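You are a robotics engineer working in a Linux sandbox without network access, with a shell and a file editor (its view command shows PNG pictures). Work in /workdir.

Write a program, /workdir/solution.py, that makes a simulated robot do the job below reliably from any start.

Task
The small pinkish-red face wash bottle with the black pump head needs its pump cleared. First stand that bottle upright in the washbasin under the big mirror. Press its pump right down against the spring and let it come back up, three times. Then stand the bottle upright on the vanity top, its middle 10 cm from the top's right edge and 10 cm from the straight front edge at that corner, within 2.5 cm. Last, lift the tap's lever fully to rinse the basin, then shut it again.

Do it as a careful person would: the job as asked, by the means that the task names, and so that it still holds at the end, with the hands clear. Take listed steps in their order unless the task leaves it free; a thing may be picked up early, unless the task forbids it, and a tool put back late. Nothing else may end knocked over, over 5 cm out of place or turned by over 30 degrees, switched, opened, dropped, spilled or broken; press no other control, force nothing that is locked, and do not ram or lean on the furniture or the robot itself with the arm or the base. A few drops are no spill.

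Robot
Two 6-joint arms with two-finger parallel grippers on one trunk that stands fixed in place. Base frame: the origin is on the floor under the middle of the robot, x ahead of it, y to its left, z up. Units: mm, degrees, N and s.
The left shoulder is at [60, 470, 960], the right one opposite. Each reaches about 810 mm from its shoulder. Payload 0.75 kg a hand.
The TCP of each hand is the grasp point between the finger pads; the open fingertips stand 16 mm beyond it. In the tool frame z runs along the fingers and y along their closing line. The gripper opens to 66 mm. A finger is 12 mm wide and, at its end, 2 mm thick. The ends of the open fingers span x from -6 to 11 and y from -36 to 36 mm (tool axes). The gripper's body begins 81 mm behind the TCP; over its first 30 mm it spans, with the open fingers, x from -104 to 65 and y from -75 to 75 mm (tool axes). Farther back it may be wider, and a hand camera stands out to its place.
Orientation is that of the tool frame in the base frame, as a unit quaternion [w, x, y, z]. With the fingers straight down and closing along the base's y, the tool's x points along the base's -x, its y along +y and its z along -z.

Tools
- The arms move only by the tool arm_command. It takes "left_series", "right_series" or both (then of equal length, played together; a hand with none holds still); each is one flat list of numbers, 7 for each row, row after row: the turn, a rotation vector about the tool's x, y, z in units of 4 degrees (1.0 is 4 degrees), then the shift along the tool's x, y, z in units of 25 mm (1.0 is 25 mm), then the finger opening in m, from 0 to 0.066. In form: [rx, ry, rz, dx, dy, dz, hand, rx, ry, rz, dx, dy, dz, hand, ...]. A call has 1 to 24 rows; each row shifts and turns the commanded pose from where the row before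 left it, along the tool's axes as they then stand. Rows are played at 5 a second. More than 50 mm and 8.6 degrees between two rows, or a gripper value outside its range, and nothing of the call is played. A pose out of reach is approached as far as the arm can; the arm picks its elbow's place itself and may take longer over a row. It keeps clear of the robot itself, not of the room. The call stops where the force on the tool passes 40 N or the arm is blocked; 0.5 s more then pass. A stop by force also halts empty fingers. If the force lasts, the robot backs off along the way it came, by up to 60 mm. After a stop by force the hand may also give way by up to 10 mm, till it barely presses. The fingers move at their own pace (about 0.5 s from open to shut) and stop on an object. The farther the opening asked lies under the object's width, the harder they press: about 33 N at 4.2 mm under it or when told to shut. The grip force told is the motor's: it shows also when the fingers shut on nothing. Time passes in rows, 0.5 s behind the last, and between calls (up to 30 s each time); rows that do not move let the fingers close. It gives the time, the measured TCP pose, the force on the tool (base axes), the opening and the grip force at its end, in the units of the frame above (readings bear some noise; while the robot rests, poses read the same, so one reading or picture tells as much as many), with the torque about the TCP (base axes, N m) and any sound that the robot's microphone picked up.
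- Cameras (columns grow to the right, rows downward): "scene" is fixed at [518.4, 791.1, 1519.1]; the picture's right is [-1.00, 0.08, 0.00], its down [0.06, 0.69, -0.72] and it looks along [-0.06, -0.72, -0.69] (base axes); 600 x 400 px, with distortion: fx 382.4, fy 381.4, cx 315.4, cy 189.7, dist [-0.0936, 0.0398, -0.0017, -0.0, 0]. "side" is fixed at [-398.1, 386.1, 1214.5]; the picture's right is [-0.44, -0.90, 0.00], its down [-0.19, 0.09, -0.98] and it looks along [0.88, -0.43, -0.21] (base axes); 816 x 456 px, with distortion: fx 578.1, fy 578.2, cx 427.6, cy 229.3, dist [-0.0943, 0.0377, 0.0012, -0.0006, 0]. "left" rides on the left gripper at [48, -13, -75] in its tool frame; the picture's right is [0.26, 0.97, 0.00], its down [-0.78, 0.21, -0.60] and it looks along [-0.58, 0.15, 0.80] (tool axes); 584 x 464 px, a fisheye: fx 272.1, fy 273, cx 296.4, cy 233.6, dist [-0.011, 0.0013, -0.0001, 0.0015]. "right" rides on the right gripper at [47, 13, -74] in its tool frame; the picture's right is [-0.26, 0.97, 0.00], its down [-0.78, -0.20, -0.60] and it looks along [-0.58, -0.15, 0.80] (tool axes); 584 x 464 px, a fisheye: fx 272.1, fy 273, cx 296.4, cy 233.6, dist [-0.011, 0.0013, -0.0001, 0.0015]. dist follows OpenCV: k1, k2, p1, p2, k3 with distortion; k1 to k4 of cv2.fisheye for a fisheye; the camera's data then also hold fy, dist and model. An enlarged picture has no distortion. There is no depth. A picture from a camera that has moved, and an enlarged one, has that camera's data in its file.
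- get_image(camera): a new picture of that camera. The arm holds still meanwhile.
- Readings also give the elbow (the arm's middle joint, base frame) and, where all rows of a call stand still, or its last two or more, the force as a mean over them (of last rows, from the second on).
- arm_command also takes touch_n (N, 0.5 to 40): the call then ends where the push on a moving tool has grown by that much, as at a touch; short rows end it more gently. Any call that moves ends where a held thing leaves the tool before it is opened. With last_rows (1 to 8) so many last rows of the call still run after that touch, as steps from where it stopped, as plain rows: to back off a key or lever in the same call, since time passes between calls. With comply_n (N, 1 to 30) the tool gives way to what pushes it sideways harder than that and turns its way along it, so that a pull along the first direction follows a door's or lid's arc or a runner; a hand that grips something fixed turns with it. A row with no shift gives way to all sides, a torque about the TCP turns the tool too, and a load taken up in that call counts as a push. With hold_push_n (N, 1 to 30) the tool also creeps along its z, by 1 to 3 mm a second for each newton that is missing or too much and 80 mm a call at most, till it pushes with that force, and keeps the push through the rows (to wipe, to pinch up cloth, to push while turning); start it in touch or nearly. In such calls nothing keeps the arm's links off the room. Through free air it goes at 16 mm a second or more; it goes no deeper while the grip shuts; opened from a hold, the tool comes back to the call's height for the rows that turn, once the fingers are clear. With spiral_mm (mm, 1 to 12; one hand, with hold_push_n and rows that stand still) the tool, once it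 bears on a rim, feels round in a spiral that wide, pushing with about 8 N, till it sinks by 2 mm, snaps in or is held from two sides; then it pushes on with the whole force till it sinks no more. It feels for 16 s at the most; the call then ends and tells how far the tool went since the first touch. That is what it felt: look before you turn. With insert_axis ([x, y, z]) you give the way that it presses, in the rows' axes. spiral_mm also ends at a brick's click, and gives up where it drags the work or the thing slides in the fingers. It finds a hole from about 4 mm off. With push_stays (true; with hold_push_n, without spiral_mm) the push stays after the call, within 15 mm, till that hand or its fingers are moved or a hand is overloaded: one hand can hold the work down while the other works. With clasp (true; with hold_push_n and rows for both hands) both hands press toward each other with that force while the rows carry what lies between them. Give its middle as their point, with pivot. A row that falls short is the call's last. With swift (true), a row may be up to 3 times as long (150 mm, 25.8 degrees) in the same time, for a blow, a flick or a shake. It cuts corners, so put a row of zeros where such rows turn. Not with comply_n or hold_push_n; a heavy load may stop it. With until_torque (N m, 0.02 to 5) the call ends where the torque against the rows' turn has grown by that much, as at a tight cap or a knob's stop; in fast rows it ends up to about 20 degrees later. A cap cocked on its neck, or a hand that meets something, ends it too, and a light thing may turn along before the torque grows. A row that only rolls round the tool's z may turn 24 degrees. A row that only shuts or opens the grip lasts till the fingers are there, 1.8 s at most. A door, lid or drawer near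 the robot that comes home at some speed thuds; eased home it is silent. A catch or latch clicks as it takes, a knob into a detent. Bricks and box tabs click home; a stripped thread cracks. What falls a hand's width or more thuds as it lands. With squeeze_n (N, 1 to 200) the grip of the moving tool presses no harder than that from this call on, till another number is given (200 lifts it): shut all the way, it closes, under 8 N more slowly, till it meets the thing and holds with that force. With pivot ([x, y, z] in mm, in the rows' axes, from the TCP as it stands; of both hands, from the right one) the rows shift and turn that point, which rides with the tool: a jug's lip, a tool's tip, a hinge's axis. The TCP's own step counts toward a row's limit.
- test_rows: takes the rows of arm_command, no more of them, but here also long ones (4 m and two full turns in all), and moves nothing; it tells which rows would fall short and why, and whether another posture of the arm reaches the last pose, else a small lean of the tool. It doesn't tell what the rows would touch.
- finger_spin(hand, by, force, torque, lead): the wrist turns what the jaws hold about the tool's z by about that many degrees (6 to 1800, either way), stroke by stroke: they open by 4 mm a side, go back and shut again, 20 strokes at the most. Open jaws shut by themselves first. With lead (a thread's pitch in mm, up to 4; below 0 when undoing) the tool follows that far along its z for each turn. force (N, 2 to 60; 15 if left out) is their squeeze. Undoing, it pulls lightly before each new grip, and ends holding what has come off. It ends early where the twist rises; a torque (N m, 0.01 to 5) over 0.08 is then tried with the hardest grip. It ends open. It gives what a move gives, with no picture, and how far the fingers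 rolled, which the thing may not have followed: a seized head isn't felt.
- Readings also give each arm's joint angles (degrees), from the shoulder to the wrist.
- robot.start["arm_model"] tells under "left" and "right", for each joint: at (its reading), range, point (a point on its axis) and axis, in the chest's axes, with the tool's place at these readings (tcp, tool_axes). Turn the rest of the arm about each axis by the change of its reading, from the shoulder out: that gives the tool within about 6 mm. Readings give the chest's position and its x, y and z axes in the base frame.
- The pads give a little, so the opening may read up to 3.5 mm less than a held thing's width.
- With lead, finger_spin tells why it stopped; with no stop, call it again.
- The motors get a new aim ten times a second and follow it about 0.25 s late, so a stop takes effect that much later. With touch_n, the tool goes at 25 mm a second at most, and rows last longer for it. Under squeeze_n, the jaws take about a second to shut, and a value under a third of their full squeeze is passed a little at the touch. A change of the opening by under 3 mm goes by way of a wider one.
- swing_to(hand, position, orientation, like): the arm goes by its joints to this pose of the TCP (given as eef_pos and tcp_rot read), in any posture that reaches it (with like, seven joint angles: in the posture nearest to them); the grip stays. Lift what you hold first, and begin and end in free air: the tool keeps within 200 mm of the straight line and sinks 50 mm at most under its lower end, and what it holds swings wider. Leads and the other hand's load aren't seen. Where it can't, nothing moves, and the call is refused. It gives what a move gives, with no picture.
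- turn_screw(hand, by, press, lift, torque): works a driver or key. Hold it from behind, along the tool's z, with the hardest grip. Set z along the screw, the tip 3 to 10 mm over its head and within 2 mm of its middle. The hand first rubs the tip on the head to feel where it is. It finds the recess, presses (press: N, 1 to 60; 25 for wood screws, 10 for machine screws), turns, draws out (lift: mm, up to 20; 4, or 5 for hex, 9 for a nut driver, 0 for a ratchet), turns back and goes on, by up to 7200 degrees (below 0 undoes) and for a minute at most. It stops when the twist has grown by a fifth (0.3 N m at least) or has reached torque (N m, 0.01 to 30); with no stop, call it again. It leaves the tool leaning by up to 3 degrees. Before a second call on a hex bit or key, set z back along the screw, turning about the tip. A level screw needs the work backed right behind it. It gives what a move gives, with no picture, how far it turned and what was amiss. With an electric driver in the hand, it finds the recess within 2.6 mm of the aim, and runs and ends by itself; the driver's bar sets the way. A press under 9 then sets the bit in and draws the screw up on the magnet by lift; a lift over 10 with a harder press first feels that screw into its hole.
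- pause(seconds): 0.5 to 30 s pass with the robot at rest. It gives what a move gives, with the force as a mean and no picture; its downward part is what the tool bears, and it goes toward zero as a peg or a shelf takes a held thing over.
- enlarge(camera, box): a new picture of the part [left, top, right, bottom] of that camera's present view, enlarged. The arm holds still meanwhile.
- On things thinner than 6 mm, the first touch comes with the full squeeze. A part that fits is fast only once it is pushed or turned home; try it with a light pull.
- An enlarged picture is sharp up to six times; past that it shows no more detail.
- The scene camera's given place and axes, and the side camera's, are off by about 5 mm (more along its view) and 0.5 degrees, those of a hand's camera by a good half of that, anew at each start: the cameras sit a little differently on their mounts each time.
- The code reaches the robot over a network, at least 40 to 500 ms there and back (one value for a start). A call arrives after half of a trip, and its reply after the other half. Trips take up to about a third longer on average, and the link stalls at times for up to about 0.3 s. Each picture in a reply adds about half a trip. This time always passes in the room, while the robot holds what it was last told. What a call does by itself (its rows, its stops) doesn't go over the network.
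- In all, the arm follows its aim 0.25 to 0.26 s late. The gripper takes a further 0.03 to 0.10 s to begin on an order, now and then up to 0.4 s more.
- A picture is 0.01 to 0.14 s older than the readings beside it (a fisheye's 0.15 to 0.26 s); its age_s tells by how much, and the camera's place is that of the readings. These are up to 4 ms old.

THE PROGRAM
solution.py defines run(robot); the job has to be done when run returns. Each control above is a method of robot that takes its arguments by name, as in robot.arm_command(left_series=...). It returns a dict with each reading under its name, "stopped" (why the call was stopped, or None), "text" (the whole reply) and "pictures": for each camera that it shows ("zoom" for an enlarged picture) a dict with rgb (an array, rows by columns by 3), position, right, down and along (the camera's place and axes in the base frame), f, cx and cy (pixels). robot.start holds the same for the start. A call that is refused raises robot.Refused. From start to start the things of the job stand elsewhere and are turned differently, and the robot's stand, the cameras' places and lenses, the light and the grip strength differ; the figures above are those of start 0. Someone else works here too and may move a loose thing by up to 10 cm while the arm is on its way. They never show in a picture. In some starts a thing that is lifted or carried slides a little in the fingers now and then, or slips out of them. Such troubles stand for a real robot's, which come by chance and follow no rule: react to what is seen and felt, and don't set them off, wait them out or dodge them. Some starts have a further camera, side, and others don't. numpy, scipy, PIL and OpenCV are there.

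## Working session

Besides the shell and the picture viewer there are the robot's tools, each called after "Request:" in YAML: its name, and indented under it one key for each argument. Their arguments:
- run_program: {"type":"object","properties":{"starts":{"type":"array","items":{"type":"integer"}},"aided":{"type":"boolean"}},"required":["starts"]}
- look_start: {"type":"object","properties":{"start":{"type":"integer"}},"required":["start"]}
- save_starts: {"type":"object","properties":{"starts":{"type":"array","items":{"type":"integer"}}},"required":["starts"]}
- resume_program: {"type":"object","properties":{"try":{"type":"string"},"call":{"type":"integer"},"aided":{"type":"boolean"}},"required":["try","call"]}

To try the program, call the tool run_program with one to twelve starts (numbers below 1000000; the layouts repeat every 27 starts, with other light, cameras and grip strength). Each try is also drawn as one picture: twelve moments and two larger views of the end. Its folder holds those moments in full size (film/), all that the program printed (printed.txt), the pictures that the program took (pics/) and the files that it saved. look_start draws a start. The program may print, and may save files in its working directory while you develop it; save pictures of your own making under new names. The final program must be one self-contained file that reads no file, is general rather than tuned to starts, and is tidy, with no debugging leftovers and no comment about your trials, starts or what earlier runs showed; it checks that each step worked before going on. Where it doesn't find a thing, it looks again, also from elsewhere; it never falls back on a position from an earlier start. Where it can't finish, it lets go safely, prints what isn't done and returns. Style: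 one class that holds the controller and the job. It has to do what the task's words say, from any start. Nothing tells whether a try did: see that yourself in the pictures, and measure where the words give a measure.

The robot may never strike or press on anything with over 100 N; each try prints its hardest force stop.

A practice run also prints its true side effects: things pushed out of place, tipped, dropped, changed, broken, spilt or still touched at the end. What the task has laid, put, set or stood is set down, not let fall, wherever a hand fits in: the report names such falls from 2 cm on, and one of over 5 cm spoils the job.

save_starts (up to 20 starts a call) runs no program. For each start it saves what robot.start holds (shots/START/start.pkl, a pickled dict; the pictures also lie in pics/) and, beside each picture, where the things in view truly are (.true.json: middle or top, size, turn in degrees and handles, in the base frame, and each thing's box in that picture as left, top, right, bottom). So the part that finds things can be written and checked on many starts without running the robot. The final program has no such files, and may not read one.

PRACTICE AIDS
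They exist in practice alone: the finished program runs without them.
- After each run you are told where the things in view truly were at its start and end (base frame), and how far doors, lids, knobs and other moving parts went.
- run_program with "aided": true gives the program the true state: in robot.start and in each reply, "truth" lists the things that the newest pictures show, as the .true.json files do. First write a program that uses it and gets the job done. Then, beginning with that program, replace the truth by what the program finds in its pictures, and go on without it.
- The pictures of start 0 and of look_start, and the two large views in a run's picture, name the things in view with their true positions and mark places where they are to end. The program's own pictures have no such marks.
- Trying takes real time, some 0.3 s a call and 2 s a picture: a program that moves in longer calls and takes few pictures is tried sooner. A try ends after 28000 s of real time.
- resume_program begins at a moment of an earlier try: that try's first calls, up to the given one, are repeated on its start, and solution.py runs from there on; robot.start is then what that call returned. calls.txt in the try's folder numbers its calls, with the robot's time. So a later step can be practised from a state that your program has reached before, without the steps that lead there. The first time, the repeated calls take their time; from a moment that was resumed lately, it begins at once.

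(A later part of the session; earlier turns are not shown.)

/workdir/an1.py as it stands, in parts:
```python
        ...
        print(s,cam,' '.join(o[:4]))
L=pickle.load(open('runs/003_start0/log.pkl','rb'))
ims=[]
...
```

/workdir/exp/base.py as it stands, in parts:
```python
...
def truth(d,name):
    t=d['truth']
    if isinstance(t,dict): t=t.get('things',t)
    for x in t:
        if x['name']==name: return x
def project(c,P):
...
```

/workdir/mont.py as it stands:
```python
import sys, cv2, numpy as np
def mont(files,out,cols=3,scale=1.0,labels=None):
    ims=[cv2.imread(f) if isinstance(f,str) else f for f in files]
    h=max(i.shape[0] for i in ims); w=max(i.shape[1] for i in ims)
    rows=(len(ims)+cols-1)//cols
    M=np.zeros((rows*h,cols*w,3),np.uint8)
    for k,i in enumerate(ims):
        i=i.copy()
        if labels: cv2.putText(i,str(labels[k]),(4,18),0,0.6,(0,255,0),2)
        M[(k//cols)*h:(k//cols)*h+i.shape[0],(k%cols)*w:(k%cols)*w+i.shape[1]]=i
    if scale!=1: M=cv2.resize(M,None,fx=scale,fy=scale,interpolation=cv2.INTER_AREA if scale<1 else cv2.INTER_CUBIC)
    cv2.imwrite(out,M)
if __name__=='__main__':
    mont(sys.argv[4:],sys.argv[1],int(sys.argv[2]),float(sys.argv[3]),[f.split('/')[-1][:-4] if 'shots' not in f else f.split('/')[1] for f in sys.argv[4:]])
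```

Request:
run_program:
  starts: [7,9,11]
  aided: true

```text
start 7: the program ran to its end; ended at 38 s after 34 calls; force stops 0; side effects: none; picture: runs/004_start7/film.png
truly, at the start (base frame, mm): face wash bottle middle [531.0, 15.0, 898.0], turned 19.0 degrees; washbasin top [488.0, 345.0, 722.0], turned -90.0 degrees; face wash bottle pump middle [533.0, 9.0, 992.0], slid to -0.0 (shut 0.0, open 13.0); vanity right top top [500.0, -50.0, 830.0], turned -90.0 degrees; washbasin tap lever middle [677.0, 348.0, 937.0], turned to -0.0 degrees (shut 0.0, open 28.0); deodorant can cap middle [524.0, -498.0, 961.0], turned -80.0 degrees; sun spray bottle cap middle [518.0, -588.0, 946.0], turned -90.0 degrees; lotion bottle pump middle [567.0, -376.0, 993.0], slid to -0.0 (shut 0.0, open 13.0); deodorant can cap middle [518.0, -412.0, 856.0], turned -90.0 degrees; deodorant can middle [524.0, -498.0, 863.0], turned -80.0 degrees; hairspray can cap middle [622.0, -500.0, 951.0], turned -90.0 degrees; lotion bottle pump middle [666.0, -368.0, 1033.0], slid to -0.0 (shut 0.0, open 13.0); sun spray bottle middle [518.0, -588.0, 856.0], turned -90.0 degrees; lotion bottle middle [574.0, -378.0, 866.0], turned -105.0 degrees; dry shampoo can cap middle [678.0, -555.0, 991.0], turned -90.0 degrees; deodorant can middle [518.0, -412.0, 811.0], turned -90.0 degrees
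truly, at the end (base frame, mm): face wash bottle middle [531.0, 15.0, 898.0], turned 19.0 degrees; washbasin top [488.0, 345.0, 722.0], turned -90.0 degrees; face wash bottle pump middle [533.0, 9.0, 992.0], slid to -0.0 (shut 0.0, open 13.0); vanity right top top [500.0, -50.0, 830.0], turned -90.0 degrees; washbasin tap lever middle [677.0, 348.0, 937.0], turned to -0.0 degrees (shut 0.0, open 28.0); deodorant can cap middle [524.0, -498.0, 961.0], turned -80.0 degrees; sun spray bottle cap middle [518.0, -588.0, 946.0], turned -90.0 degrees; lotion bottle pump middle [567.0, -376.0, 993.0], slid to -0.0 (shut 0.0, open 13.0); deodorant can cap middle [518.0, -412.0, 856.0], turned -90.0 degrees; deodorant can middle [524.0, -498.0, 863.0], turned -80.0 degrees; hairspray can cap middle [622.0, -500.0, 951.0], turned -90.0 degrees; hair claw jaw middle [678.0, 417.0, 856.0], turned to -0.0 degrees (shut 0.0, open 50.0); lotion bottle pump middle [666.0, -368.0, 1033.0], slid to -0.0 (shut 0.0, open 13.0); sun spray bottle middle [518.0, -588.0, 856.0], turned -90.0 degrees; hair claw middle [696.0, 419.0, 858.0], turned -82.0 degrees; lotion bottle middle [574.0, -378.0, 866.0], turned -105.0 degrees
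truly, parts that move: face wash bottle pump slides from 0 (shut) to 13 (open) mm: -0 at the start, -0 to -0 on the way, -0 at the end; washbasin tap lever turns from 0 (shut) to 28 (open) degrees: -0 at the start, -0 to -0 on the way, -0 at the end; lotion bottle pump slides from 0 (shut) to 13 (open) mm: -0 at the start, -0 to -0 on the way, -0 at the end; hair claw jaw turns from 0 (shut) to 50 (open) degrees: -0 at the start, -0 to -0 on the way, -0 at the end; hand lotion bottle pump slides from 0 (shut) to 13 (open) mm: -0 at the start, -0 to -0 on the way, -0 at the end; micellar water bottle pump slides from 0 (shut) to 13 (open) mm: -0 at the start, -0 to -0 on the way, -0 at the end; mouth rinse bottle flip lid turns from 0 (shut) to 150 (open) degrees: -0 at the start, -0 to -0 on the way, -0 at the end

start 9: the program ran to its end; ended at 35 s after 34 calls; force stops 0; side effects: none; picture: runs/004_start9/film.png
truly, at the start (base frame, mm): face wash bottle middle [584.0, -42.0, 898.0], turned 85.0 degrees; washbasin top [538.0, 295.0, 722.0], turned -90.0 degrees; face wash bottle pump middle [591.0, -43.0, 992.0], slid to -0.0 (shut 0.0, open 13.0); vanity right top top [550.0, -100.0, 830.0], turned -90.0 degrees; washbasin tap lever middle [727.0, 298.0, 937.0], turned to -0.0 degrees (shut 0.0, open 28.0); deodorant can cap middle [574.0, -548.0, 961.0], turned -80.0 degrees; lotion bottle pump middle [617.0, -426.0, 993.0], slid to -0.0 (shut 0.0, open 13.0); sun spray bottle cap middle [568.0, -638.0, 946.0], turned -90.0 degrees; deodorant can cap middle [568.0, -462.0, 856.0], turned -90.0 degrees; deodorant can middle [574.0, -548.0, 863.0], turned -80.0 degrees; hairspray can cap middle [672.0, -550.0, 951.0], turned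 -90.0 degrees; lotion bottle pump middle [716.0, -418.0, 1033.0], slid to -0.0 (shut 0.0, open 13.0); sun spray bottle middle [568.0, -638.0, 856.0], turned -90.0 degrees; deodorant can middle [568.0, -462.0, 811.0], turned -90.0 degrees; lotion bottle middle [624.0, -428.0, 866.0], turned -105.0 degrees
truly, at the end (base frame, mm): face wash bottle middle [584.0, -42.0, 898.0], turned 85.0 degrees; washbasin top [538.0, 295.0, 722.0], turned -90.0 degrees; face wash bottle pump middle [591.0, -43.0, 992.0], slid to -0.0 (shut 0.0, open 13.0); vanity right top top [550.0, -100.0, 830.0], turned -90.0 degrees; washbasin tap lever middle [727.0, 298.0, 937.0], turned to -0.0 degrees (shut 0.0, open 28.0); deodorant can cap middle [574.0, -548.0, 961.0], turned -80.0 degrees; lotion bottle pump middle [617.0, -426.0, 993.0], slid to -0.0 (shut 0.0, open 13.0); sun spray bottle cap middle [568.0, -638.0, 946.0], turned -90.0 degrees; hair claw jaw middle [728.0, 367.0, 856.0], turned to -0.0 degrees (shut 0.0, open 50.0); hair claw middle [746.0, 369.0, 858.0], turned -82.0 degrees; deodorant can cap middle [568.0, -462.0, 856.0], turned -90.0 degrees; hand lotion bottle pump middle [745.0, 552.0, 1029.0], slid to -0.0 (shut 0.0, open 13.0); deodorant can middle [574.0, -548.0, 863.0], turned -80.0 degrees; hairspray can cap middle [672.0, -550.0, 951.0], turned -90.0 degrees; lotion bottle pump middle [716.0, -418.0, 1033.0], slid to -0.0 (shut 0.0, open 13.0); battery toothbrush middle [756.0, 57.0, 919.0], turned -90.0 degrees
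truly, parts that move: face wash bottle pump slides from 0 (shut) to 13 (open) mm: -0 at the start, -0 to -0 on the way, -0 at the end; washbasin tap lever turns from 0 (shut) to 28 (open) degrees: -0 at the start, -0 to -0 on the way, -0 at the end; lotion bottle pump slides from 0 (shut) to 13 (open) mm: -0 at the start, -0 to -0 on the way, -0 at the end; hair claw jaw turns from 0 (shut) to 50 (open) degrees: -0 at the start, -0 to -0 on the way, -0 at the end; hand lotion bottle pump slides from 0 (shut) to 13 (open) mm: -0 at the start, -0 to -0 on the way, -0 at the end; micellar water bottle pump slides from 0 (shut) to 13 (open) mm: -0 at the start, -0 to -0 on the way, -0 at the end; mouth rinse bottle flip lid turns from 0 (shut) to 150 (open) degrees: -0 at the start, -0 to -0 on the way, -0 at the end

start 11: the program ran to its end; ended at 36 s after 34 calls; force stops 0; side effects: none; picture: runs/004_start11/film.png
truly, at the start (base frame, mm): face wash bottle middle [536.0, 26.0, 898.0], turned 3.0 degrees; washbasin top [488.0, 345.0, 722.0], turned -90.0 degrees; face wash bottle pump middle [536.0, 19.0, 992.0], slid to -0.0 (shut 0.0, open 13.0); vanity right top top [500.0, -50.0, 830.0], turned -90.0 degrees; washbasin tap lever middle [677.0, 348.0, 937.0], turned to -0.0 degrees (shut 0.0, open 28.0); deodorant can cap middle [524.0, -498.0, 961.0], turned -80.0 degrees; sun spray bottle cap middle [518.0, -588.0, 946.0], turned -90.0 degrees; lotion bottle pump middle [567.0, -376.0, 993.0], slid to -0.0 (shut 0.0, open 13.0); deodorant can cap middle [518.0, -412.0, 856.0], turned -90.0 degrees; deodorant can middle [524.0, -498.0, 863.0], turned -80.0 degrees; hairspray can cap middle [622.0, -500.0, 951.0], turned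 -90.0 degrees; sun spray bottle middle [518.0, -588.0, 856.0], turned -90.0 degrees; lotion bottle pump middle [666.0, -368.0, 1033.0], slid to -0.0 (shut 0.0, open 13.0); lotion bottle middle [574.0, -378.0, 866.0], turned -105.0 degrees; dry shampoo can cap middle [678.0, -555.0, 991.0], turned -90.0 degrees; deodorant can middle [518.0, -412.0, 811.0], turned -90.0 degrees
truly, at the end (base frame, mm): face wash bottle middle [536.0, 26.0, 898.0], turned 3.0 degrees; washbasin top [488.0, 345.0, 722.0], turned -90.0 degrees; face wash bottle pump middle [536.0, 19.0, 992.0], slid to -0.0 (shut 0.0, open 13.0); vanity right top top [500.0, -50.0, 830.0], turned -90.0 degrees; washbasin tap lever middle [677.0, 348.0, 937.0], turned to -0.0 degrees (shut 0.0, open 28.0); deodorant can cap middle [524.0, -498.0, 961.0], turned -80.0 degrees; sun spray bottle cap middle [518.0, -588.0, 946.0], turned -90.0 degrees; lotion bottle pump middle [567.0, -376.0, 993.0], slid to -0.0 (shut 0.0, open 13.0); deodorant can cap middle [518.0, -412.0, 856.0], turned -90.0 degrees; deodorant can middle [524.0, -498.0, 863.0], turned -80.0 degrees; hairspray can cap middle [622.0, -500.0, 951.0], turned -90.0 degrees; hair claw jaw middle [678.0, 417.0, 856.0], turned to -0.0 degrees (shut 0.0, open 50.0); sun spray bottle middle [518.0, -588.0, 856.0], turned -90.0 degrees; lotion bottle pump middle [666.0, -368.0, 1033.0], slid to -0.0 (shut 0.0, open 13.0); hair claw middle [696.0, 419.0, 858.0], turned -82.0 degrees; lotion bottle middle [574.0, -378.0, 866.0], turned -105.0 degrees
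truly, parts that move: face wash bottle pump slides from 0 (shut) to 13 (open) mm: -0 at the start, -0 to -0 on the way, -0 at the end; washbasin tap lever turns from 0 (shut) to 28 (open) degrees: -0 at the start, -0 to -0 on the way, -0 at the end; lotion bottle pump slides from 0 (shut) to 13 (open) mm: -0 at the start, -0 to -0 on the way, -0 at the end; hair claw jaw turns from 0 (shut) to 50 (open) degrees: -0 at the start, -0 to -0 on the way, -0 at the end; hand lotion bottle pump slides from 0 (shut) to 13 (open) mm: -0 at the start, -0 to -0 on the way, -0 at the end; micellar water bottle pump slides from 0 (shut) to 13 (open) mm: -0 at the start, -0 to -0 on the way, -0 at the end; mouth rinse bottle flip lid turns from 0 (shut) to 150 (open) degrees: -0 at the start, -0 to -0 on the way, -0 at the end
```

```bash
cd /workdir; cat > an2.py <<'E'
import sys; sys.path.insert(0,'exp')
from base import *
from mont import mont
L=pickle.load(open(sys.argv[1]+'/log.pkl','rb'))
o=np.array(truth(L[0][1],'washbasin')['top'])-[488,345,722]
B=np.array(truth(L[0][1],'face wash bottle')['centre'])
ims=[]
for tag,d in L:
    if tag=='pic' and 'left' in d['pictures']:
        c=d['pictures']['left']; im=c['rgb'][:,:,::-1].copy()
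        for P in [[B[0],B[1],998],[B[0],B[1],830]]+list(o+np.array([[612,348,960],[372,-160,830],[488,345,722],[704,348,922]])):
            u=project(c,P)[0]; cv2.drawMarker(im,tuple(int(round(a)) for a in u),(0,200,0),0,10,2)
        ims.append(im)
mont(ims[:16],'v/a.png',4,0.8,list(range(16)))
E
python3 an2.py runs/004_start9
```

```text
(no output)
```

View /workdir/v/a.png

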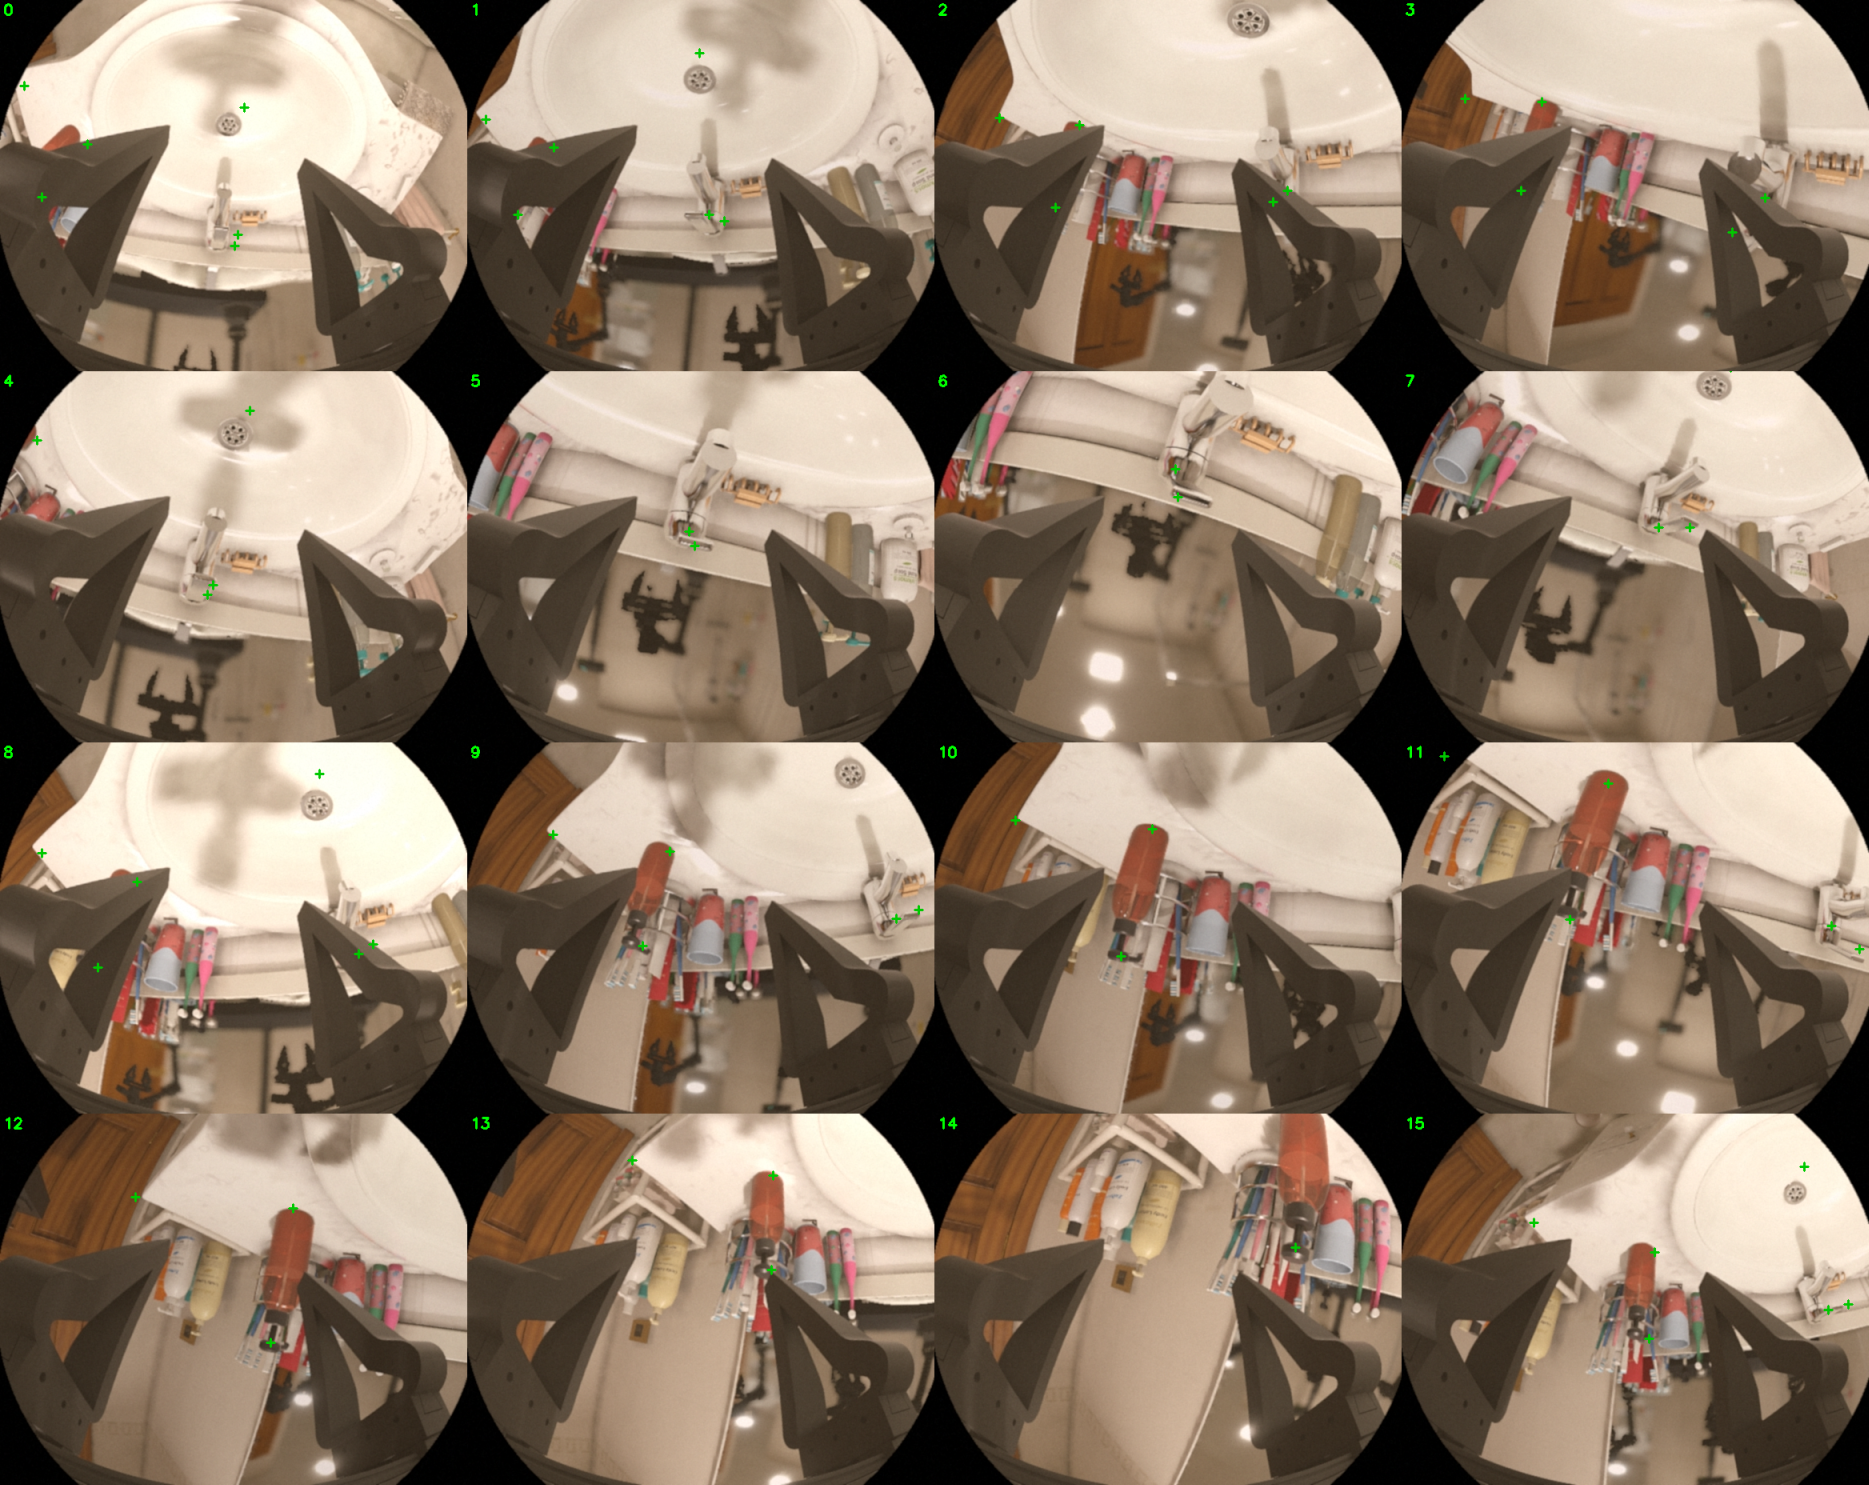

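```bash
cd /workdir; cat > ba_feat.py <<'E'
import sys; sys.path.insert(0,'exp')
from base import *
import json, glob, itertools
def rays(c,uv):
    uv=np.atleast_2d(uv).astype(float)
    x=(uv[:,0]-c['cx'])/c['f']; y=(uv[:,1]-c['cy'])/c.get('fy',c['f']); k=c.get('dist')
    if c.get('model')=='fisheye':
        td=np.hypot(x,y)+1e-12; t=td.copy()
        for _ in range(8): t=td/(1+k[0]*t**2+k[1]*t**4+k[2]*t**6+k[3]*t**8)
        return np.c_[x/td*np.sin(t),y/td*np.sin(t),np.cos(t)]
    if k is not None:
        p=cv2.undistortPoints(np.c_[x,y][:,None],np.eye(3),np.array(k))[:,0]; x,y=p.T
    r=np.c_[x,y,np.ones(len(x))]; return r/np.linalg.norm(r,axis=1,keepdims=True)
def camR(c):
    u,s,v=np.linalg.svd(np.c_[c['right'],c['down'],c['along']]); return u@v
if __name__=='__main__':
    V=[]
    fm=np.median([cv2.cvtColor(pickle.load(open(f'shots/{s}/start.pkl','rb'))['pictures']['right']['rgb'],cv2.COLOR_RGB2GRAY) for s in range(3)],0)
    stack=[]
    for r in sys.argv[1:]:
        L=pickle.load(open(r+'/log.pkl','rb')); o=np.array(truth(L[0][1],'washbasin')['top'])-[488,345,722]; last=None
        for tag,d in L:
            if 'left_eef_pos' in d: last=d
            if tag in('pic','start') and 'left' in d['pictures']:
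                V.append(dict(run=r,kind='left',c=d['pictures']['left'],o=o,read={k:v for k,v in last.items() if k.startswith('left')},model=L[0][1]['arm_model']['left'])); stack.append(d['pictures']['left']['rgb'].max(2))
    mx=np.percentile(stack,97,axis=0); mask=cv2.erode((mx>125).astype(np.uint8),np.ones((9,9))); cv2.imwrite('v/mask.png',mask*255)
    for s in range(40):
        d=pickle.load(open(f'shots/{s}/start.pkl','rb'))
        w=[t for f in glob.glob(f'shots/{s}/pics/*.true.json') for t in json.load(open(f))['things'] if t['name']=='washbasin'][0]
        o=np.array(w['top'])-[488,345,722]
        for k in ('scene','side','left'):
            V.append(dict(run=f's{s}',kind=k,c=d['pictures'][k],o=o,read={k:v for k,v in d.items() if k.startswith('left')},model=d['arm_model']['left']))
    sift=cv2.SIFT_create(1500,contrastThreshold=0.02,enable_precise_upscale=True)
    for v in V:
        g=cv2.cvtColor(v['c']['rgb'],cv2.COLOR_RGB2GRAY)
        kp,de=sift.detectAndCompute(g,mask if v['kind']=='left' else None)
        v['uv']=np.array([k.pt for k in kp]); de=np.sqrt(de/de.sum(1,keepdims=True)); v['de']=de.astype(np.float32)
        v['ray']=rays(v['c'],v['uv']); v['R']=camR(v['c']); v['p']=v['c']['position']-v['o']
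        v['c']={k:x for k,x in v['c'].items() if k!='rgb'}
    M=[]
    for i,j in itertools.combinations(range(len(V)),2):
        a,b=V[i],V[j]
        S=a['de']@b['de'].T; m=S.argmax(1); back=S.argmax(0); s1=S[np.arange(len(m)),m]; S[np.arange(len(m)),m]=0; s2=S.max(1)
        ok=(back[m]==np.arange(len(m)))&(np.sqrt(np.maximum(2-2*s1,0))<0.75*np.sqrt(2-2*s2))
        ia=np.nonzero(ok)[0]; ib=m[ia]
        if len(ia)<10: continue
        ra,rb=a['ray'][ia],b['ray'][ib]; f=(ra[:,2]>.3)&(rb[:,2]>.3); ia,ib,ra,rb=ia[f],ib[f],ra[f],rb[f]
        if len(ia)<10: continue
        E,inl=cv2.findEssentialMat(ra[:,:2]/ra[:,2:],rb[:,:2]/rb[:,2:],np.eye(3),cv2.USAC_MAGSAC,0.999,0.005)
        if E is None or inl.sum()<10: continue
        inl=inl.ravel()>0; M.append((i,j,ia[inl],ib[inl]))
    for v in V: del v['de']
    pickle.dump((V,M),open('ba_feat.pkl','wb')); print(len(V),len(M),sum(len(m[2]) for m in M))
E
time python3 ba_feat.py runs/003_start0 runs/004_start7 runs/004_start9 runs/004_start11
cat > ba.py <<'E'
import sys; sys.path.insert(0,'exp')
from base import *
import scipy.sparse as sp
V,M=pickle.load(open('ba_feat.pkl','rb'))
# tracks: greedy union without two features from the same picture
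grp={};mem={}
for i,j,ia,ib in sorted(M,key=lambda m:-len(m[2])):
    for a,b in zip(ia,ib):
        A,B=(i,a),(j,b)
        for k in (A,B):
            if k not in grp: grp[k]=k; mem[k]={k[0]:k[1]}
        ga,gb=grp[A],grp[B]
        if ga==gb or set(mem[ga])&set(mem[gb]): continue
        for vi,fi in mem[gb].items(): grp[(vi,fi)]=ga
        mem[ga].update(mem.pop(gb))
tr=[t for t in mem.values() if len(t)>=3]
R=np.array([v['R'] for v in V]); P=np.array([v['p'] for v in V]); R0,P0=R.copy(),P.copy()
ci=[];pi=[];ob=[];Xs=[]
for t in tr:
    vs=np.array(list(t)); r=np.array([V[a]['ray'][b] for a,b in t.items()]); w=np.einsum('nij,nj->ni',R[vs],r)
    A=np.eye(3)-w[:,:,None]*w[:,None]; X=np.linalg.lstsq(A.sum(0),np.einsum('nij,nj->i',A,P[vs]),rcond=None)[0]
    d=X-P[vs]; n=np.linalg.norm(d,axis=1); e=np.degrees(np.arccos(np.clip((d*w).sum(1)/n,-1,1)))
    if np.median(e)>5 or n.min()<60 or np.ptp(P[vs],axis=0).max()<40 or not(300<X[0]<800 and -900<X[1]<1000 and 600<X[2]<1300): continue
    ci+=list(vs); pi+=[len(Xs)]*len(vs); ob+=list(r); Xs.append(X)
ci,pi,ob,X=map(np.array,(ci,pi,ob,Xs)); print(len(X),len(ci))
F=np.array([v['c']['f'] for v in V]); hand=np.array([v['kind']=='left' for v in V])
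sig=np.where(hand[:,None],[np.radians(4)]*3+[15]*3,[np.radians(.3)]*3+[4]*3)
def skew(v):
    S=np.zeros(v.shape+(3,)); S[:,0,1]=-v[:,2];S[:,0,2]=v[:,1];S[:,1,0]=v[:,2];S[:,1,2]=-v[:,0];S[:,2,0]=-v[:,1];S[:,2,1]=v[:,0]; return S
nc=len(V)
for it,sc in enumerate([20]*3+[10]*3+[5]*4+[2]*6+[1]*12):
    d=X[pi]-P[ci]; n=np.linalg.norm(d,axis=1); u=d/n[:,None]; w=np.einsum('nij,nj->ni',R[ci],ob)
    r=(u-w)*F[ci,None]; e=np.linalg.norm(r,axis=1); wt=1/(1+(e/sc)**2)/sc
    if it>15: wt*=e<4
    JX=(np.eye(3)-u[:,:,None]*u[:,None])/n[:,None,None]*F[ci,None,None]; Jc=np.concatenate([skew(w)*F[ci,None,None],-JX],2)
    JX=JX*wt[:,None,None];Jc=Jc*wt[:,None,None];r=r*wt[:,None]
    U=np.zeros((nc,6,6));np.add.at(U,ci,np.einsum('nki,nkj->nij',Jc,Jc)); gc=np.zeros((nc,6));np.add.at(gc,ci,np.einsum('nki,nk->ni',Jc,r))
    Vv=np.tile(np.eye(3)*1e-4,(len(X),1,1));np.add.at(Vv,pi,np.einsum('nki,nkj->nij',JX,JX)); gx=np.zeros((len(X),3));np.add.at(gx,pi,np.einsum('nki,nk->ni',JX,r))
    dv=np.c_[Rot.from_matrix(R@R0.transpose(0,2,1)).as_rotvec(),P-P0]
    U+=np.eye(6)/sig[:,None]**2; gc+=dv/sig**2
    Wb=np.einsum('nki,nkj->nij',Jc,JX)
    W=sp.csr_matrix((Wb.ravel(),(np.broadcast_to(ci[:,None,None]*6+np.arange(6)[:,None],Wb.shape).ravel(),np.broadcast_to(pi[:,None,None]*3+np.arange(3),Wb.shape).ravel())),shape=(nc*6,len(X)*3))
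    Vi=sp.block_diag(list(np.linalg.inv(Vv))).tocsr()
    S=sp.block_diag(list(U)).toarray()-(W@Vi@W.T).toarray()
    dc=-np.linalg.solve(S,gc.ravel()-W@Vi@gx.ravel()); dx=-Vi@(gx.ravel()+W.T@dc); dc=dc.reshape(-1,6)
    R=Rot.from_rotvec(dc[:,:3]).as_matrix()@R; P=P+dc[:,3:]; X=X+dx.reshape(-1,3)
print('median',np.median(e),(e<2).mean())
C=np.sqrt(np.diag(np.linalg.inv(S))).reshape(-1,6)
for k,v in enumerate(V): v['Rt']=R[k];v['pt']=P[k];v['n']=int(((ci==k)&(e<2)).sum());v['sd']=C[k]
pickle.dump((V,X,np.bincount(pi,e<2)),open('ba_out.pkl','wb'))
for k,v in enumerate(V):
    if v['kind']=='left' and ('start9' in v['run'] or 'start7' in v['run']):
        tcp=np.array(v['read']['left_eef_pos'])-v['o']; D=R[k]@R0[k].T
        print(v['run'][-2:],v['n'],'rot',np.degrees(dv[k,:3]),'cam',dv[k,3:],'tcp',P[k]+D@(tcp-P0[k])-tcp,'sd',C[k,3:].max().round(1),'q',np.round(v['read']['left_joint angles']).astype(int))
E
time python3 ba.py
```

```text
181 3935 154312
4031 32877
median 0.469816832929778 0.8108708215469781
t7 192 rot [ 0.5 -3.8 -1.2] cam [-5.1  0.3 -3.8] tcp [-0.1 -0.1 -0.4] sd 1.3 q [ 36  -8   0  76   0 113  36]
t7 142 rot [ 1.7 -3.8 -2. ] cam [-4.4  0.6 -3.6] tcp [0.1 0.5 0.3] sd 1.3 q [24 -5  0 87 -1 92 14]
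t7 84 rot [ 3.3 -3.1 -2.2] cam [-1.6  1.8 -1.7] tcp [0.4 2.2 0.7] sd 1.6 q [  6  -6   0 102   9  67 -26]
t7 108 rot [ 3.9 -3.1 -1.8] cam [-3.1  1.1 -3.2] tcp [-3.6  0.9 -3.7] sd 1.8 q [  5  -3   0 117  42  43 -72]
t7 56 rot [ 5.  -1.5 -1.8] cam [-6.7 -0.3 -5.1] tcp [-8.7 -1.9 -9.3] sd 3.3 q [  -1   11    0  119   79   44 -115]
t7 113 rot [ 2.3 -3.6 -3.2] cam [-5.9 -0.1 -3. ] tcp [-1.6 -1.5  1.8] sd 1.2 q [19  6  0 92 -5 68 20]
t7 108 rot [ 2.1 -3.  -4.4] cam [-6.6 -5.7 -0.6] tcp [ -4.9 -11.9   4.3] sd 1.4 q [ 20   6   0 108 -32  27  44]
t7 61 rot [ 2.6  0.7 -5.1] cam [-12.6 -10.1  -2.6] tcp [-11.7 -18.5  -3.3] sd 2.0 q [  21    8    0  118 -118   21  129]
t7 162 rot [ 1.6 -3.5 -3.6] cam [-6.9 -5.  -0.1] tcp [-3.4 -9.3  5.5] sd 1.2 q [ 36   9   0  88 -28  61  55]
t7 132 rot [ 1.7 -4.2 -2.5] cam [-2.9 -0.7 -3. ] tcp [-0.3 -2.   0.9] sd 1.2 q [29  5  0 90  2 66 -7]
t7 115 rot [ 1.1 -4.4 -2.3] cam [-3.2 -3.2 -1.9] tcp [-1.9 -5.   2.2] sd 1.3 q [37  5  0 91  4 56 -9]
t7 99 rot [ 1.7 -4.4 -2.2] cam [-4.3 -4.1 -0.5] tcp [-5.4 -6.2  2.8] sd 1.7 q [ 36   8   0 109  29  22 -38]
t7 117 rot [ 0.7 -2.6 -5.3] cam [-11.3  -7.4   0.1] tcp [-14.5 -14.9   3.3] sd 1.8 q [ 48   7   0 111 -59  17  68]
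t7 104 rot [ 2.  -4.6 -1.8] cam [-3.4 -1.4 -3.1] tcp [-5.  -2.9 -1.1] sd 1.8 q [ 42   8   0 114  55  16 -65]
t7 157 rot [ 0.  -4.6 -2.2] cam [-3.3 -4.5 -0.2] tcp [-3.8 -6.7  4.5] sd 1.4 q [51  7  0 88  3 46 -6]
t7 123 rot [ 0.2 -4.9 -2.2] cam [-8.1 -5.9  1.3] tcp [-11.2  -8.2   6.2] sd 1.6 q [ 51  17   0  88  10  16 -12]
t7 132 rot [-0.5 -4.1 -2.7] cam [-3.5 -3.2 -0.6] tcp [-1.9 -6.7  4.4] sd 1.4 q [57  5  0 86 -8 67 18]
t7 155 rot [ 1.6 -3.7 -2.1] cam [-4.9  0.2 -4.2] tcp [-0.2  0.1 -0.4] sd 1.4 q [24 -4  0 88 -1 92 14]
t9 91 rot [ 2.5 -0.7  5.6] cam [ 8.6 -6.1  2.1] tcp [7.7 1.7 3.3] sd 2.2 q [ 49   4   0  67   0 110  49]
t9 105 rot [ 2.2 -0.4  5.2] cam [ 2.1 -5.6 -0.9] tcp [ 2.   2.1 -0.3] sd 1.9 q [28  8  0 72 -1 96 18]
t9 66 rot [1.3 1.  4.4] cam [ 0.2 -6.6 -0.7] tcp [ 0.9 -0.3 -2.4] sd 1.6 q [ 13   6   0  89   7  68 -19]
t9 101 rot [0.  3.  2.3] cam [-2.1 -6.6  0.1] tcp [-1.3 -4.  -3.3] sd 2.0 q [ 12   7   0 105  38  41 -62]
t9 53 rot [-0.5  3.9  0.3] cam [-3.6 -7.8 -0.8] tcp [-3.5 -7.5 -4.3] sd 2.5 q [   6   19    0  107   77   40 -107]
t9 119 rot [ 1.4 -0.3  4.4] cam [ 1.3 -5.7 -1.2] tcp [ 0.4  0.8 -0.6] sd 1.2 q [22 18  0 74 -5 74 23]
t9 107 rot [-0.6 -0.9  3.1] cam [ 1.1 -5.9 -1.2] tcp [ 0.5 -1.5 -0. ] sd 1.6 q [ 24  18   0  92 -32  33  46]
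t9 78 rot [-2.7 -1.3  1.5] cam [ 2.3 -9.   1.6] tcp [ 1.6 -6.1  2.9] sd 1.6 q [  25   18    0  103 -100   23  113]
t9 130 rot [-0.4 -1.6  4.3] cam [ 2.2 -5.8 -0.7] tcp [ 0.9 -0.2  1.3] sd 1.2 q [ 37  23   0  66 -27  68  53]
t9 112 rot [1.3 0.2 4.5] cam [-0.1 -5.  -1.7] tcp [ 1.8  1.4 -2.5] sd 1.3 q [31 19  0 71  2 71 -4]
t9 123 rot [0.6 0.8 4.3] cam [-0.8 -4.5 -1.8] tcp [ 1.9  0.9 -3.2] sd 1.4 q [38 19  0 72  4 61 -7]
t9 67 rot [-0.1  2.3  2.1] cam [-1.4 -4.8 -1.8] tcp [-0.  -2.4 -4.3] sd 1.7 q [ 37  19   0  92  22  26 -29]
t9 104 rot [-1.6  0.9  2.3] cam [ 1.2 -4.4 -1.5] tcp [ 2.4 -1.2 -1.9] sd 1.8 q [ 48  19   0  94 -45  20  54]
t9 89 rot [-0.3  2.8  1.3] cam [-2.2 -4.8 -2.8] tcp [-1.1 -3.5 -5.2] sd 1.9 q [ 43  19   0  97  43  20 -52]
t9 137 rot [0.2 1.6 3.7] cam [-0.8 -3.8 -2. ] tcp [ 2.3  0.1 -3.9] sd 1.3 q [50 20  0 67  4 52 -6]
t9 144 rot [-0.4  2.7  1.9] cam [-1.9 -4.2 -2.7] tcp [ 0.4 -2.1 -5.1] sd 1.3 q [ 50  31   0  66   9  24 -10]
t9 105 rot [ 0.5 -0.3  4.6] cam [ 1.6 -3.8 -1.5] tcp [ 4.6  2.  -1.5] sd 1.6 q [55 20  0 66 -7 72 16]
t9 115 rot [ 2.3 -0.4  5.2] cam [ 3.5 -5.7 -1.1] tcp [ 3.3  2.  -0.5] sd 1.8 q [28 10  0 72 -1 95 18]
real	4m14.390s
user	8m6.193s
sys	0m3.835s

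real	0m12.155s
user	0m12.086s
sys	0m0.327s
```

```bash
cd /workdir; cat > fit1.py <<'E'
import sys; sys.path.insert(0,'exp')
from base import *
from scipy.optimize import least_squares
V,X,cnt=pickle.load(open('ba_out.pkl','rb'))
def fk(m,q):
    R=np.eye(3);t=np.zeros(3);ax=[];pt=[]
    for i in (0,1,3,4,5,6):
        a=np.array(m['axis'][i]);a=a/np.linalg.norm(a);p=np.array(m['point'][i])
        ax.append(R@a);pt.append(R@p+t+[0,0,960])
        Q=Rot.from_rotvec(a*np.radians(q[i]-m['at'][i])).as_matrix()
        t=t+R@(p-Q@p);R=R@Q
    return R@np.array(m['tool_axes']).T,R@m['tcp']+t+[0,0,960],np.array(ax),np.array(pt)
J=[0,1,3,4,5,6]
def pred(v,x,sag):
    m=v['model'];q=np.array(v['read']['left_joint angles'])
    R0,p0,ax,pt=fk(m,q); dq=np.zeros(7); dq[J]=x[:6]
    if sag:
        w=pt[4]; com=p0-R0[:,2]*110
        tq=np.array([ax[k]@np.cross(com-pt[k],[0,0,-1]) for k in range(6)])/100
        dq[J]+=tq*np.r_[0,x[12:16],0]
    R1,p1,_,_=fk(m,q+dq)
    D=R1@R0.T
    Rc=D@v['R']; pc=p1+D@(v['p']+v['o']-p0)-v['o']
    return Rc@Rot.from_rotvec(np.radians(x[6:9])).as_matrix(),pc+Rc@x[9:12]
for run in sorted({v['run'] for v in V if 'runs' in v['run']}):
    vs=[v for v in V if v['run']==run]
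    v=vs[3];R0,p0,_,_=fk(v['model'],v['read']['left_joint angles']); print(run,'fk check',p0-v['read']['left_eef_pos'])
    for sag in (0,1):
        def res(x,raw=False):
            o=[]
            for v in vs:
                Rc,pc=pred(v,x,sag); r=np.r_[Rot.from_matrix(v['Rt']@Rc.T).as_rotvec(),v['pt']-pc]
                o.append(r*([57.3]*3+[1]*3) if raw else r/v['sd'])
            if raw: return np.array(o)
            return np.r_[np.ravel(o),x[:6]/5,x[6:9]/.3,x[9:12]/3,x[12:]/1]
        s=least_squares(res,np.zeros(16),loss='soft_l1')
        np.set_printoptions(precision=2)
        print(' sag',sag,'dq',s.x[:6],'mount',s.x[6:12],'sag',s.x[12:],'rms',np.sqrt((res(s.x,1)**2).mean(0)))
E
python3 fit1.py
```

```text
runs/003_start0 fk check [-0.1  0.6 -0.7]
 sag 0 dq [-0.23  0.53 -0.24  0.58  0.5  -0.72] mount [ 0.06 -0.08 -0.08  2.41  4.18  3.41] sag [0. 0. 0. 0.] rms [0.06 0.14 0.04 0.66 0.73 0.58]
 sag 1 dq [-0.25  0.23  0.7   0.58  0.43 -0.74] mount [ 0.06 -0.09 -0.08  2.29  4.19  3.2 ] sag [ 0.08 -0.29  0.11  0.18] rms [0.06 0.14 0.04 0.64 0.72 0.54]
runs/004_start11 fk check [0.14 0.3  0.21]
 sag 0 dq [-0.8  -0.56  0.19  2.83 -0.32 -1.77] mount [ 0.19 -0.07 -0.06  1.71  0.34 -3.44] sag [0. 0. 0. 0.] rms [0.15 0.2  0.1  1.2  0.62 0.95]
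 sag 1 dq [-0.86  0.05 -0.04  2.83 -0.32 -1.83] mount [ 0.09 -0.11 -0.09  1.25  0.71 -3.59] sag [-0.14  0.08  0.45  0.04] rms [0.14 0.2  0.09 0.86 0.69 0.86]
runs/004_start7 fk check [-0.09  0.   -0.1 ]
 sag 0 dq [ 1.31 -1.22  0.97 -3.02 -2.6  -1.02] mount [ 0.07  0.07  0.06 -0.65 -5.36 -0.36] sag [0. 0. 0. 0.] rms [0.16 0.08 0.09 1.52 1.75 0.86]
 sag 1 dq [ 1.31 -2.1   1.81 -3.03 -2.55 -1.01] mount [ 0.01  0.05  0.05 -0.94 -4.69 -0.04] sag [ 0.21 -0.22  0.22 -0.28] rms [0.17 0.12 0.09 1.59 1.55 0.68]
runs/004_start9 fk check [ 0.1   0.14 -0.5 ]
 sag 0 dq [ 0.66  0.91 -0.82 -2.38  0.95  5.4 ] mount [-0.18  0.13  0.07  0.2   1.56 -0.9 ] sag [0. 0. 0. 0.] rms [0.18 0.21 0.11 1.86 1.34 0.99]
 sag 1 dq [ 0.65  1.01 -0.86 -2.38  0.94  5.39] mount [-0.18  0.13  0.07  0.2   1.53 -0.94] sag [-0.02  0.01 -0.    0.02] rms [0.18 0.21 0.11 1.86 1.34 1.02]
```

```bash
cd /workdir; cat > geo.py <<'E'
import sys; sys.path.insert(0,'exp')
from base import *
from mont import mont
V,X,cnt=pickle.load(open('ba_out.pkl','rb'))
def truecam(c,v):
    c=dict(c); D=v['Rt']@v['R'].T
    for k in ('right','down','along'): c[k]=D@c[k]
    c['position']=v['pt']; return c
def ortho(c,o,u,w,nu,nw,s):
    a,b=np.meshgrid(np.arange(int(nu*s))/s,np.arange(int(nw*s))/s)
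    P=np.array(o)+a[...,None]*np.array(u)+b[...,None]*np.array(w)
    m=project(c,P.reshape(-1,3)).reshape(a.shape+(2,)).astype(np.float32)
    return cv2.remap(c['rgb'][:,:,::-1],m[...,0],m[...,1],cv2.INTER_CUBIC)
def grid(im,s,step,lu,lw):
    im=im.copy()
    for i in range(0,int(im.shape[1]/s),step):
        im[::4,int(i*s)]=(0,160,0); cv2.putText(im,str(lu(i)),(int(i*s)+1,10),0,0.35,(255,0,0),1)
    for i in range(step,int(im.shape[0]/s),step):
        im[int(i*s),::4]=(0,160,0); cv2.putText(im,str(lw(i)),(0,int(i*s)-2),0,0.35,(255,0,0),1)
    return im
def shot(s,k):
    v=[v for v in V if v['run']==f's{s}' and v['kind']==k][0]
    return truecam(pickle.load(open(f'shots/{s}/start.pkl','rb'))['pictures'][k],v)
if __name__=='__main__':
    L=pickle.load(open('runs/003_start0/log.pkl','rb')); Z=[d['pictures']['zoom'] for t,d in L if t=='zoom']
    vs=[v for v in V if v['run']=='s0']
    Z=[truecam(z,vs[0 if i<3 else 1]) for i,z in enumerate(Z)]
    d=np.array([530,38,0])-Z[3]['position']; d[2]=0; d/=np.linalg.norm(d); u=np.array([d[1],-d[0],0])
    a=grid(ortho(Z[3],np.array([530,38,1010])-u*50,u,[0,0,-1],100,200,4),4,10,lambda i:i-50,lambda i:180-i)
    b=grid(ortho(Z[1],[570,348,1010],[1,0,0],[0,0,-1],200,200,4),4,10,lambda i:i+570,lambda i:1010-i)
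    c=grid(ortho(Z[4],[606,398,1010],[0,-1,0],[0,0,-1],100,200,4),4,10,lambda i:398-i,lambda i:1010-i)
    cv2.imwrite('v/a.png',np.hstack([a,b,c]))
    ims=[]
    for z in (830,848,722):
        st=[ortho(shot(s,k),[800,650,z],[0,-1,0],[-1,0,0],900,600,1) for s,k in ((39,'side'),)]
        ims.append(grid(st[0],1,50,lambda i:650-i,lambda i:800-i))
    st=np.median([ortho(shot(s,'scene'),[800,650,830],[0,-1,0],[-1,0,0],900,600,1) for s in range(40)],0).astype(np.uint8)
    ims.append(grid(st,1,50,lambda i:650-i,lambda i:800-i))
    mont(ims,'v/b.png',2)
E
python3 geo.py
```

```text
(no output)
```

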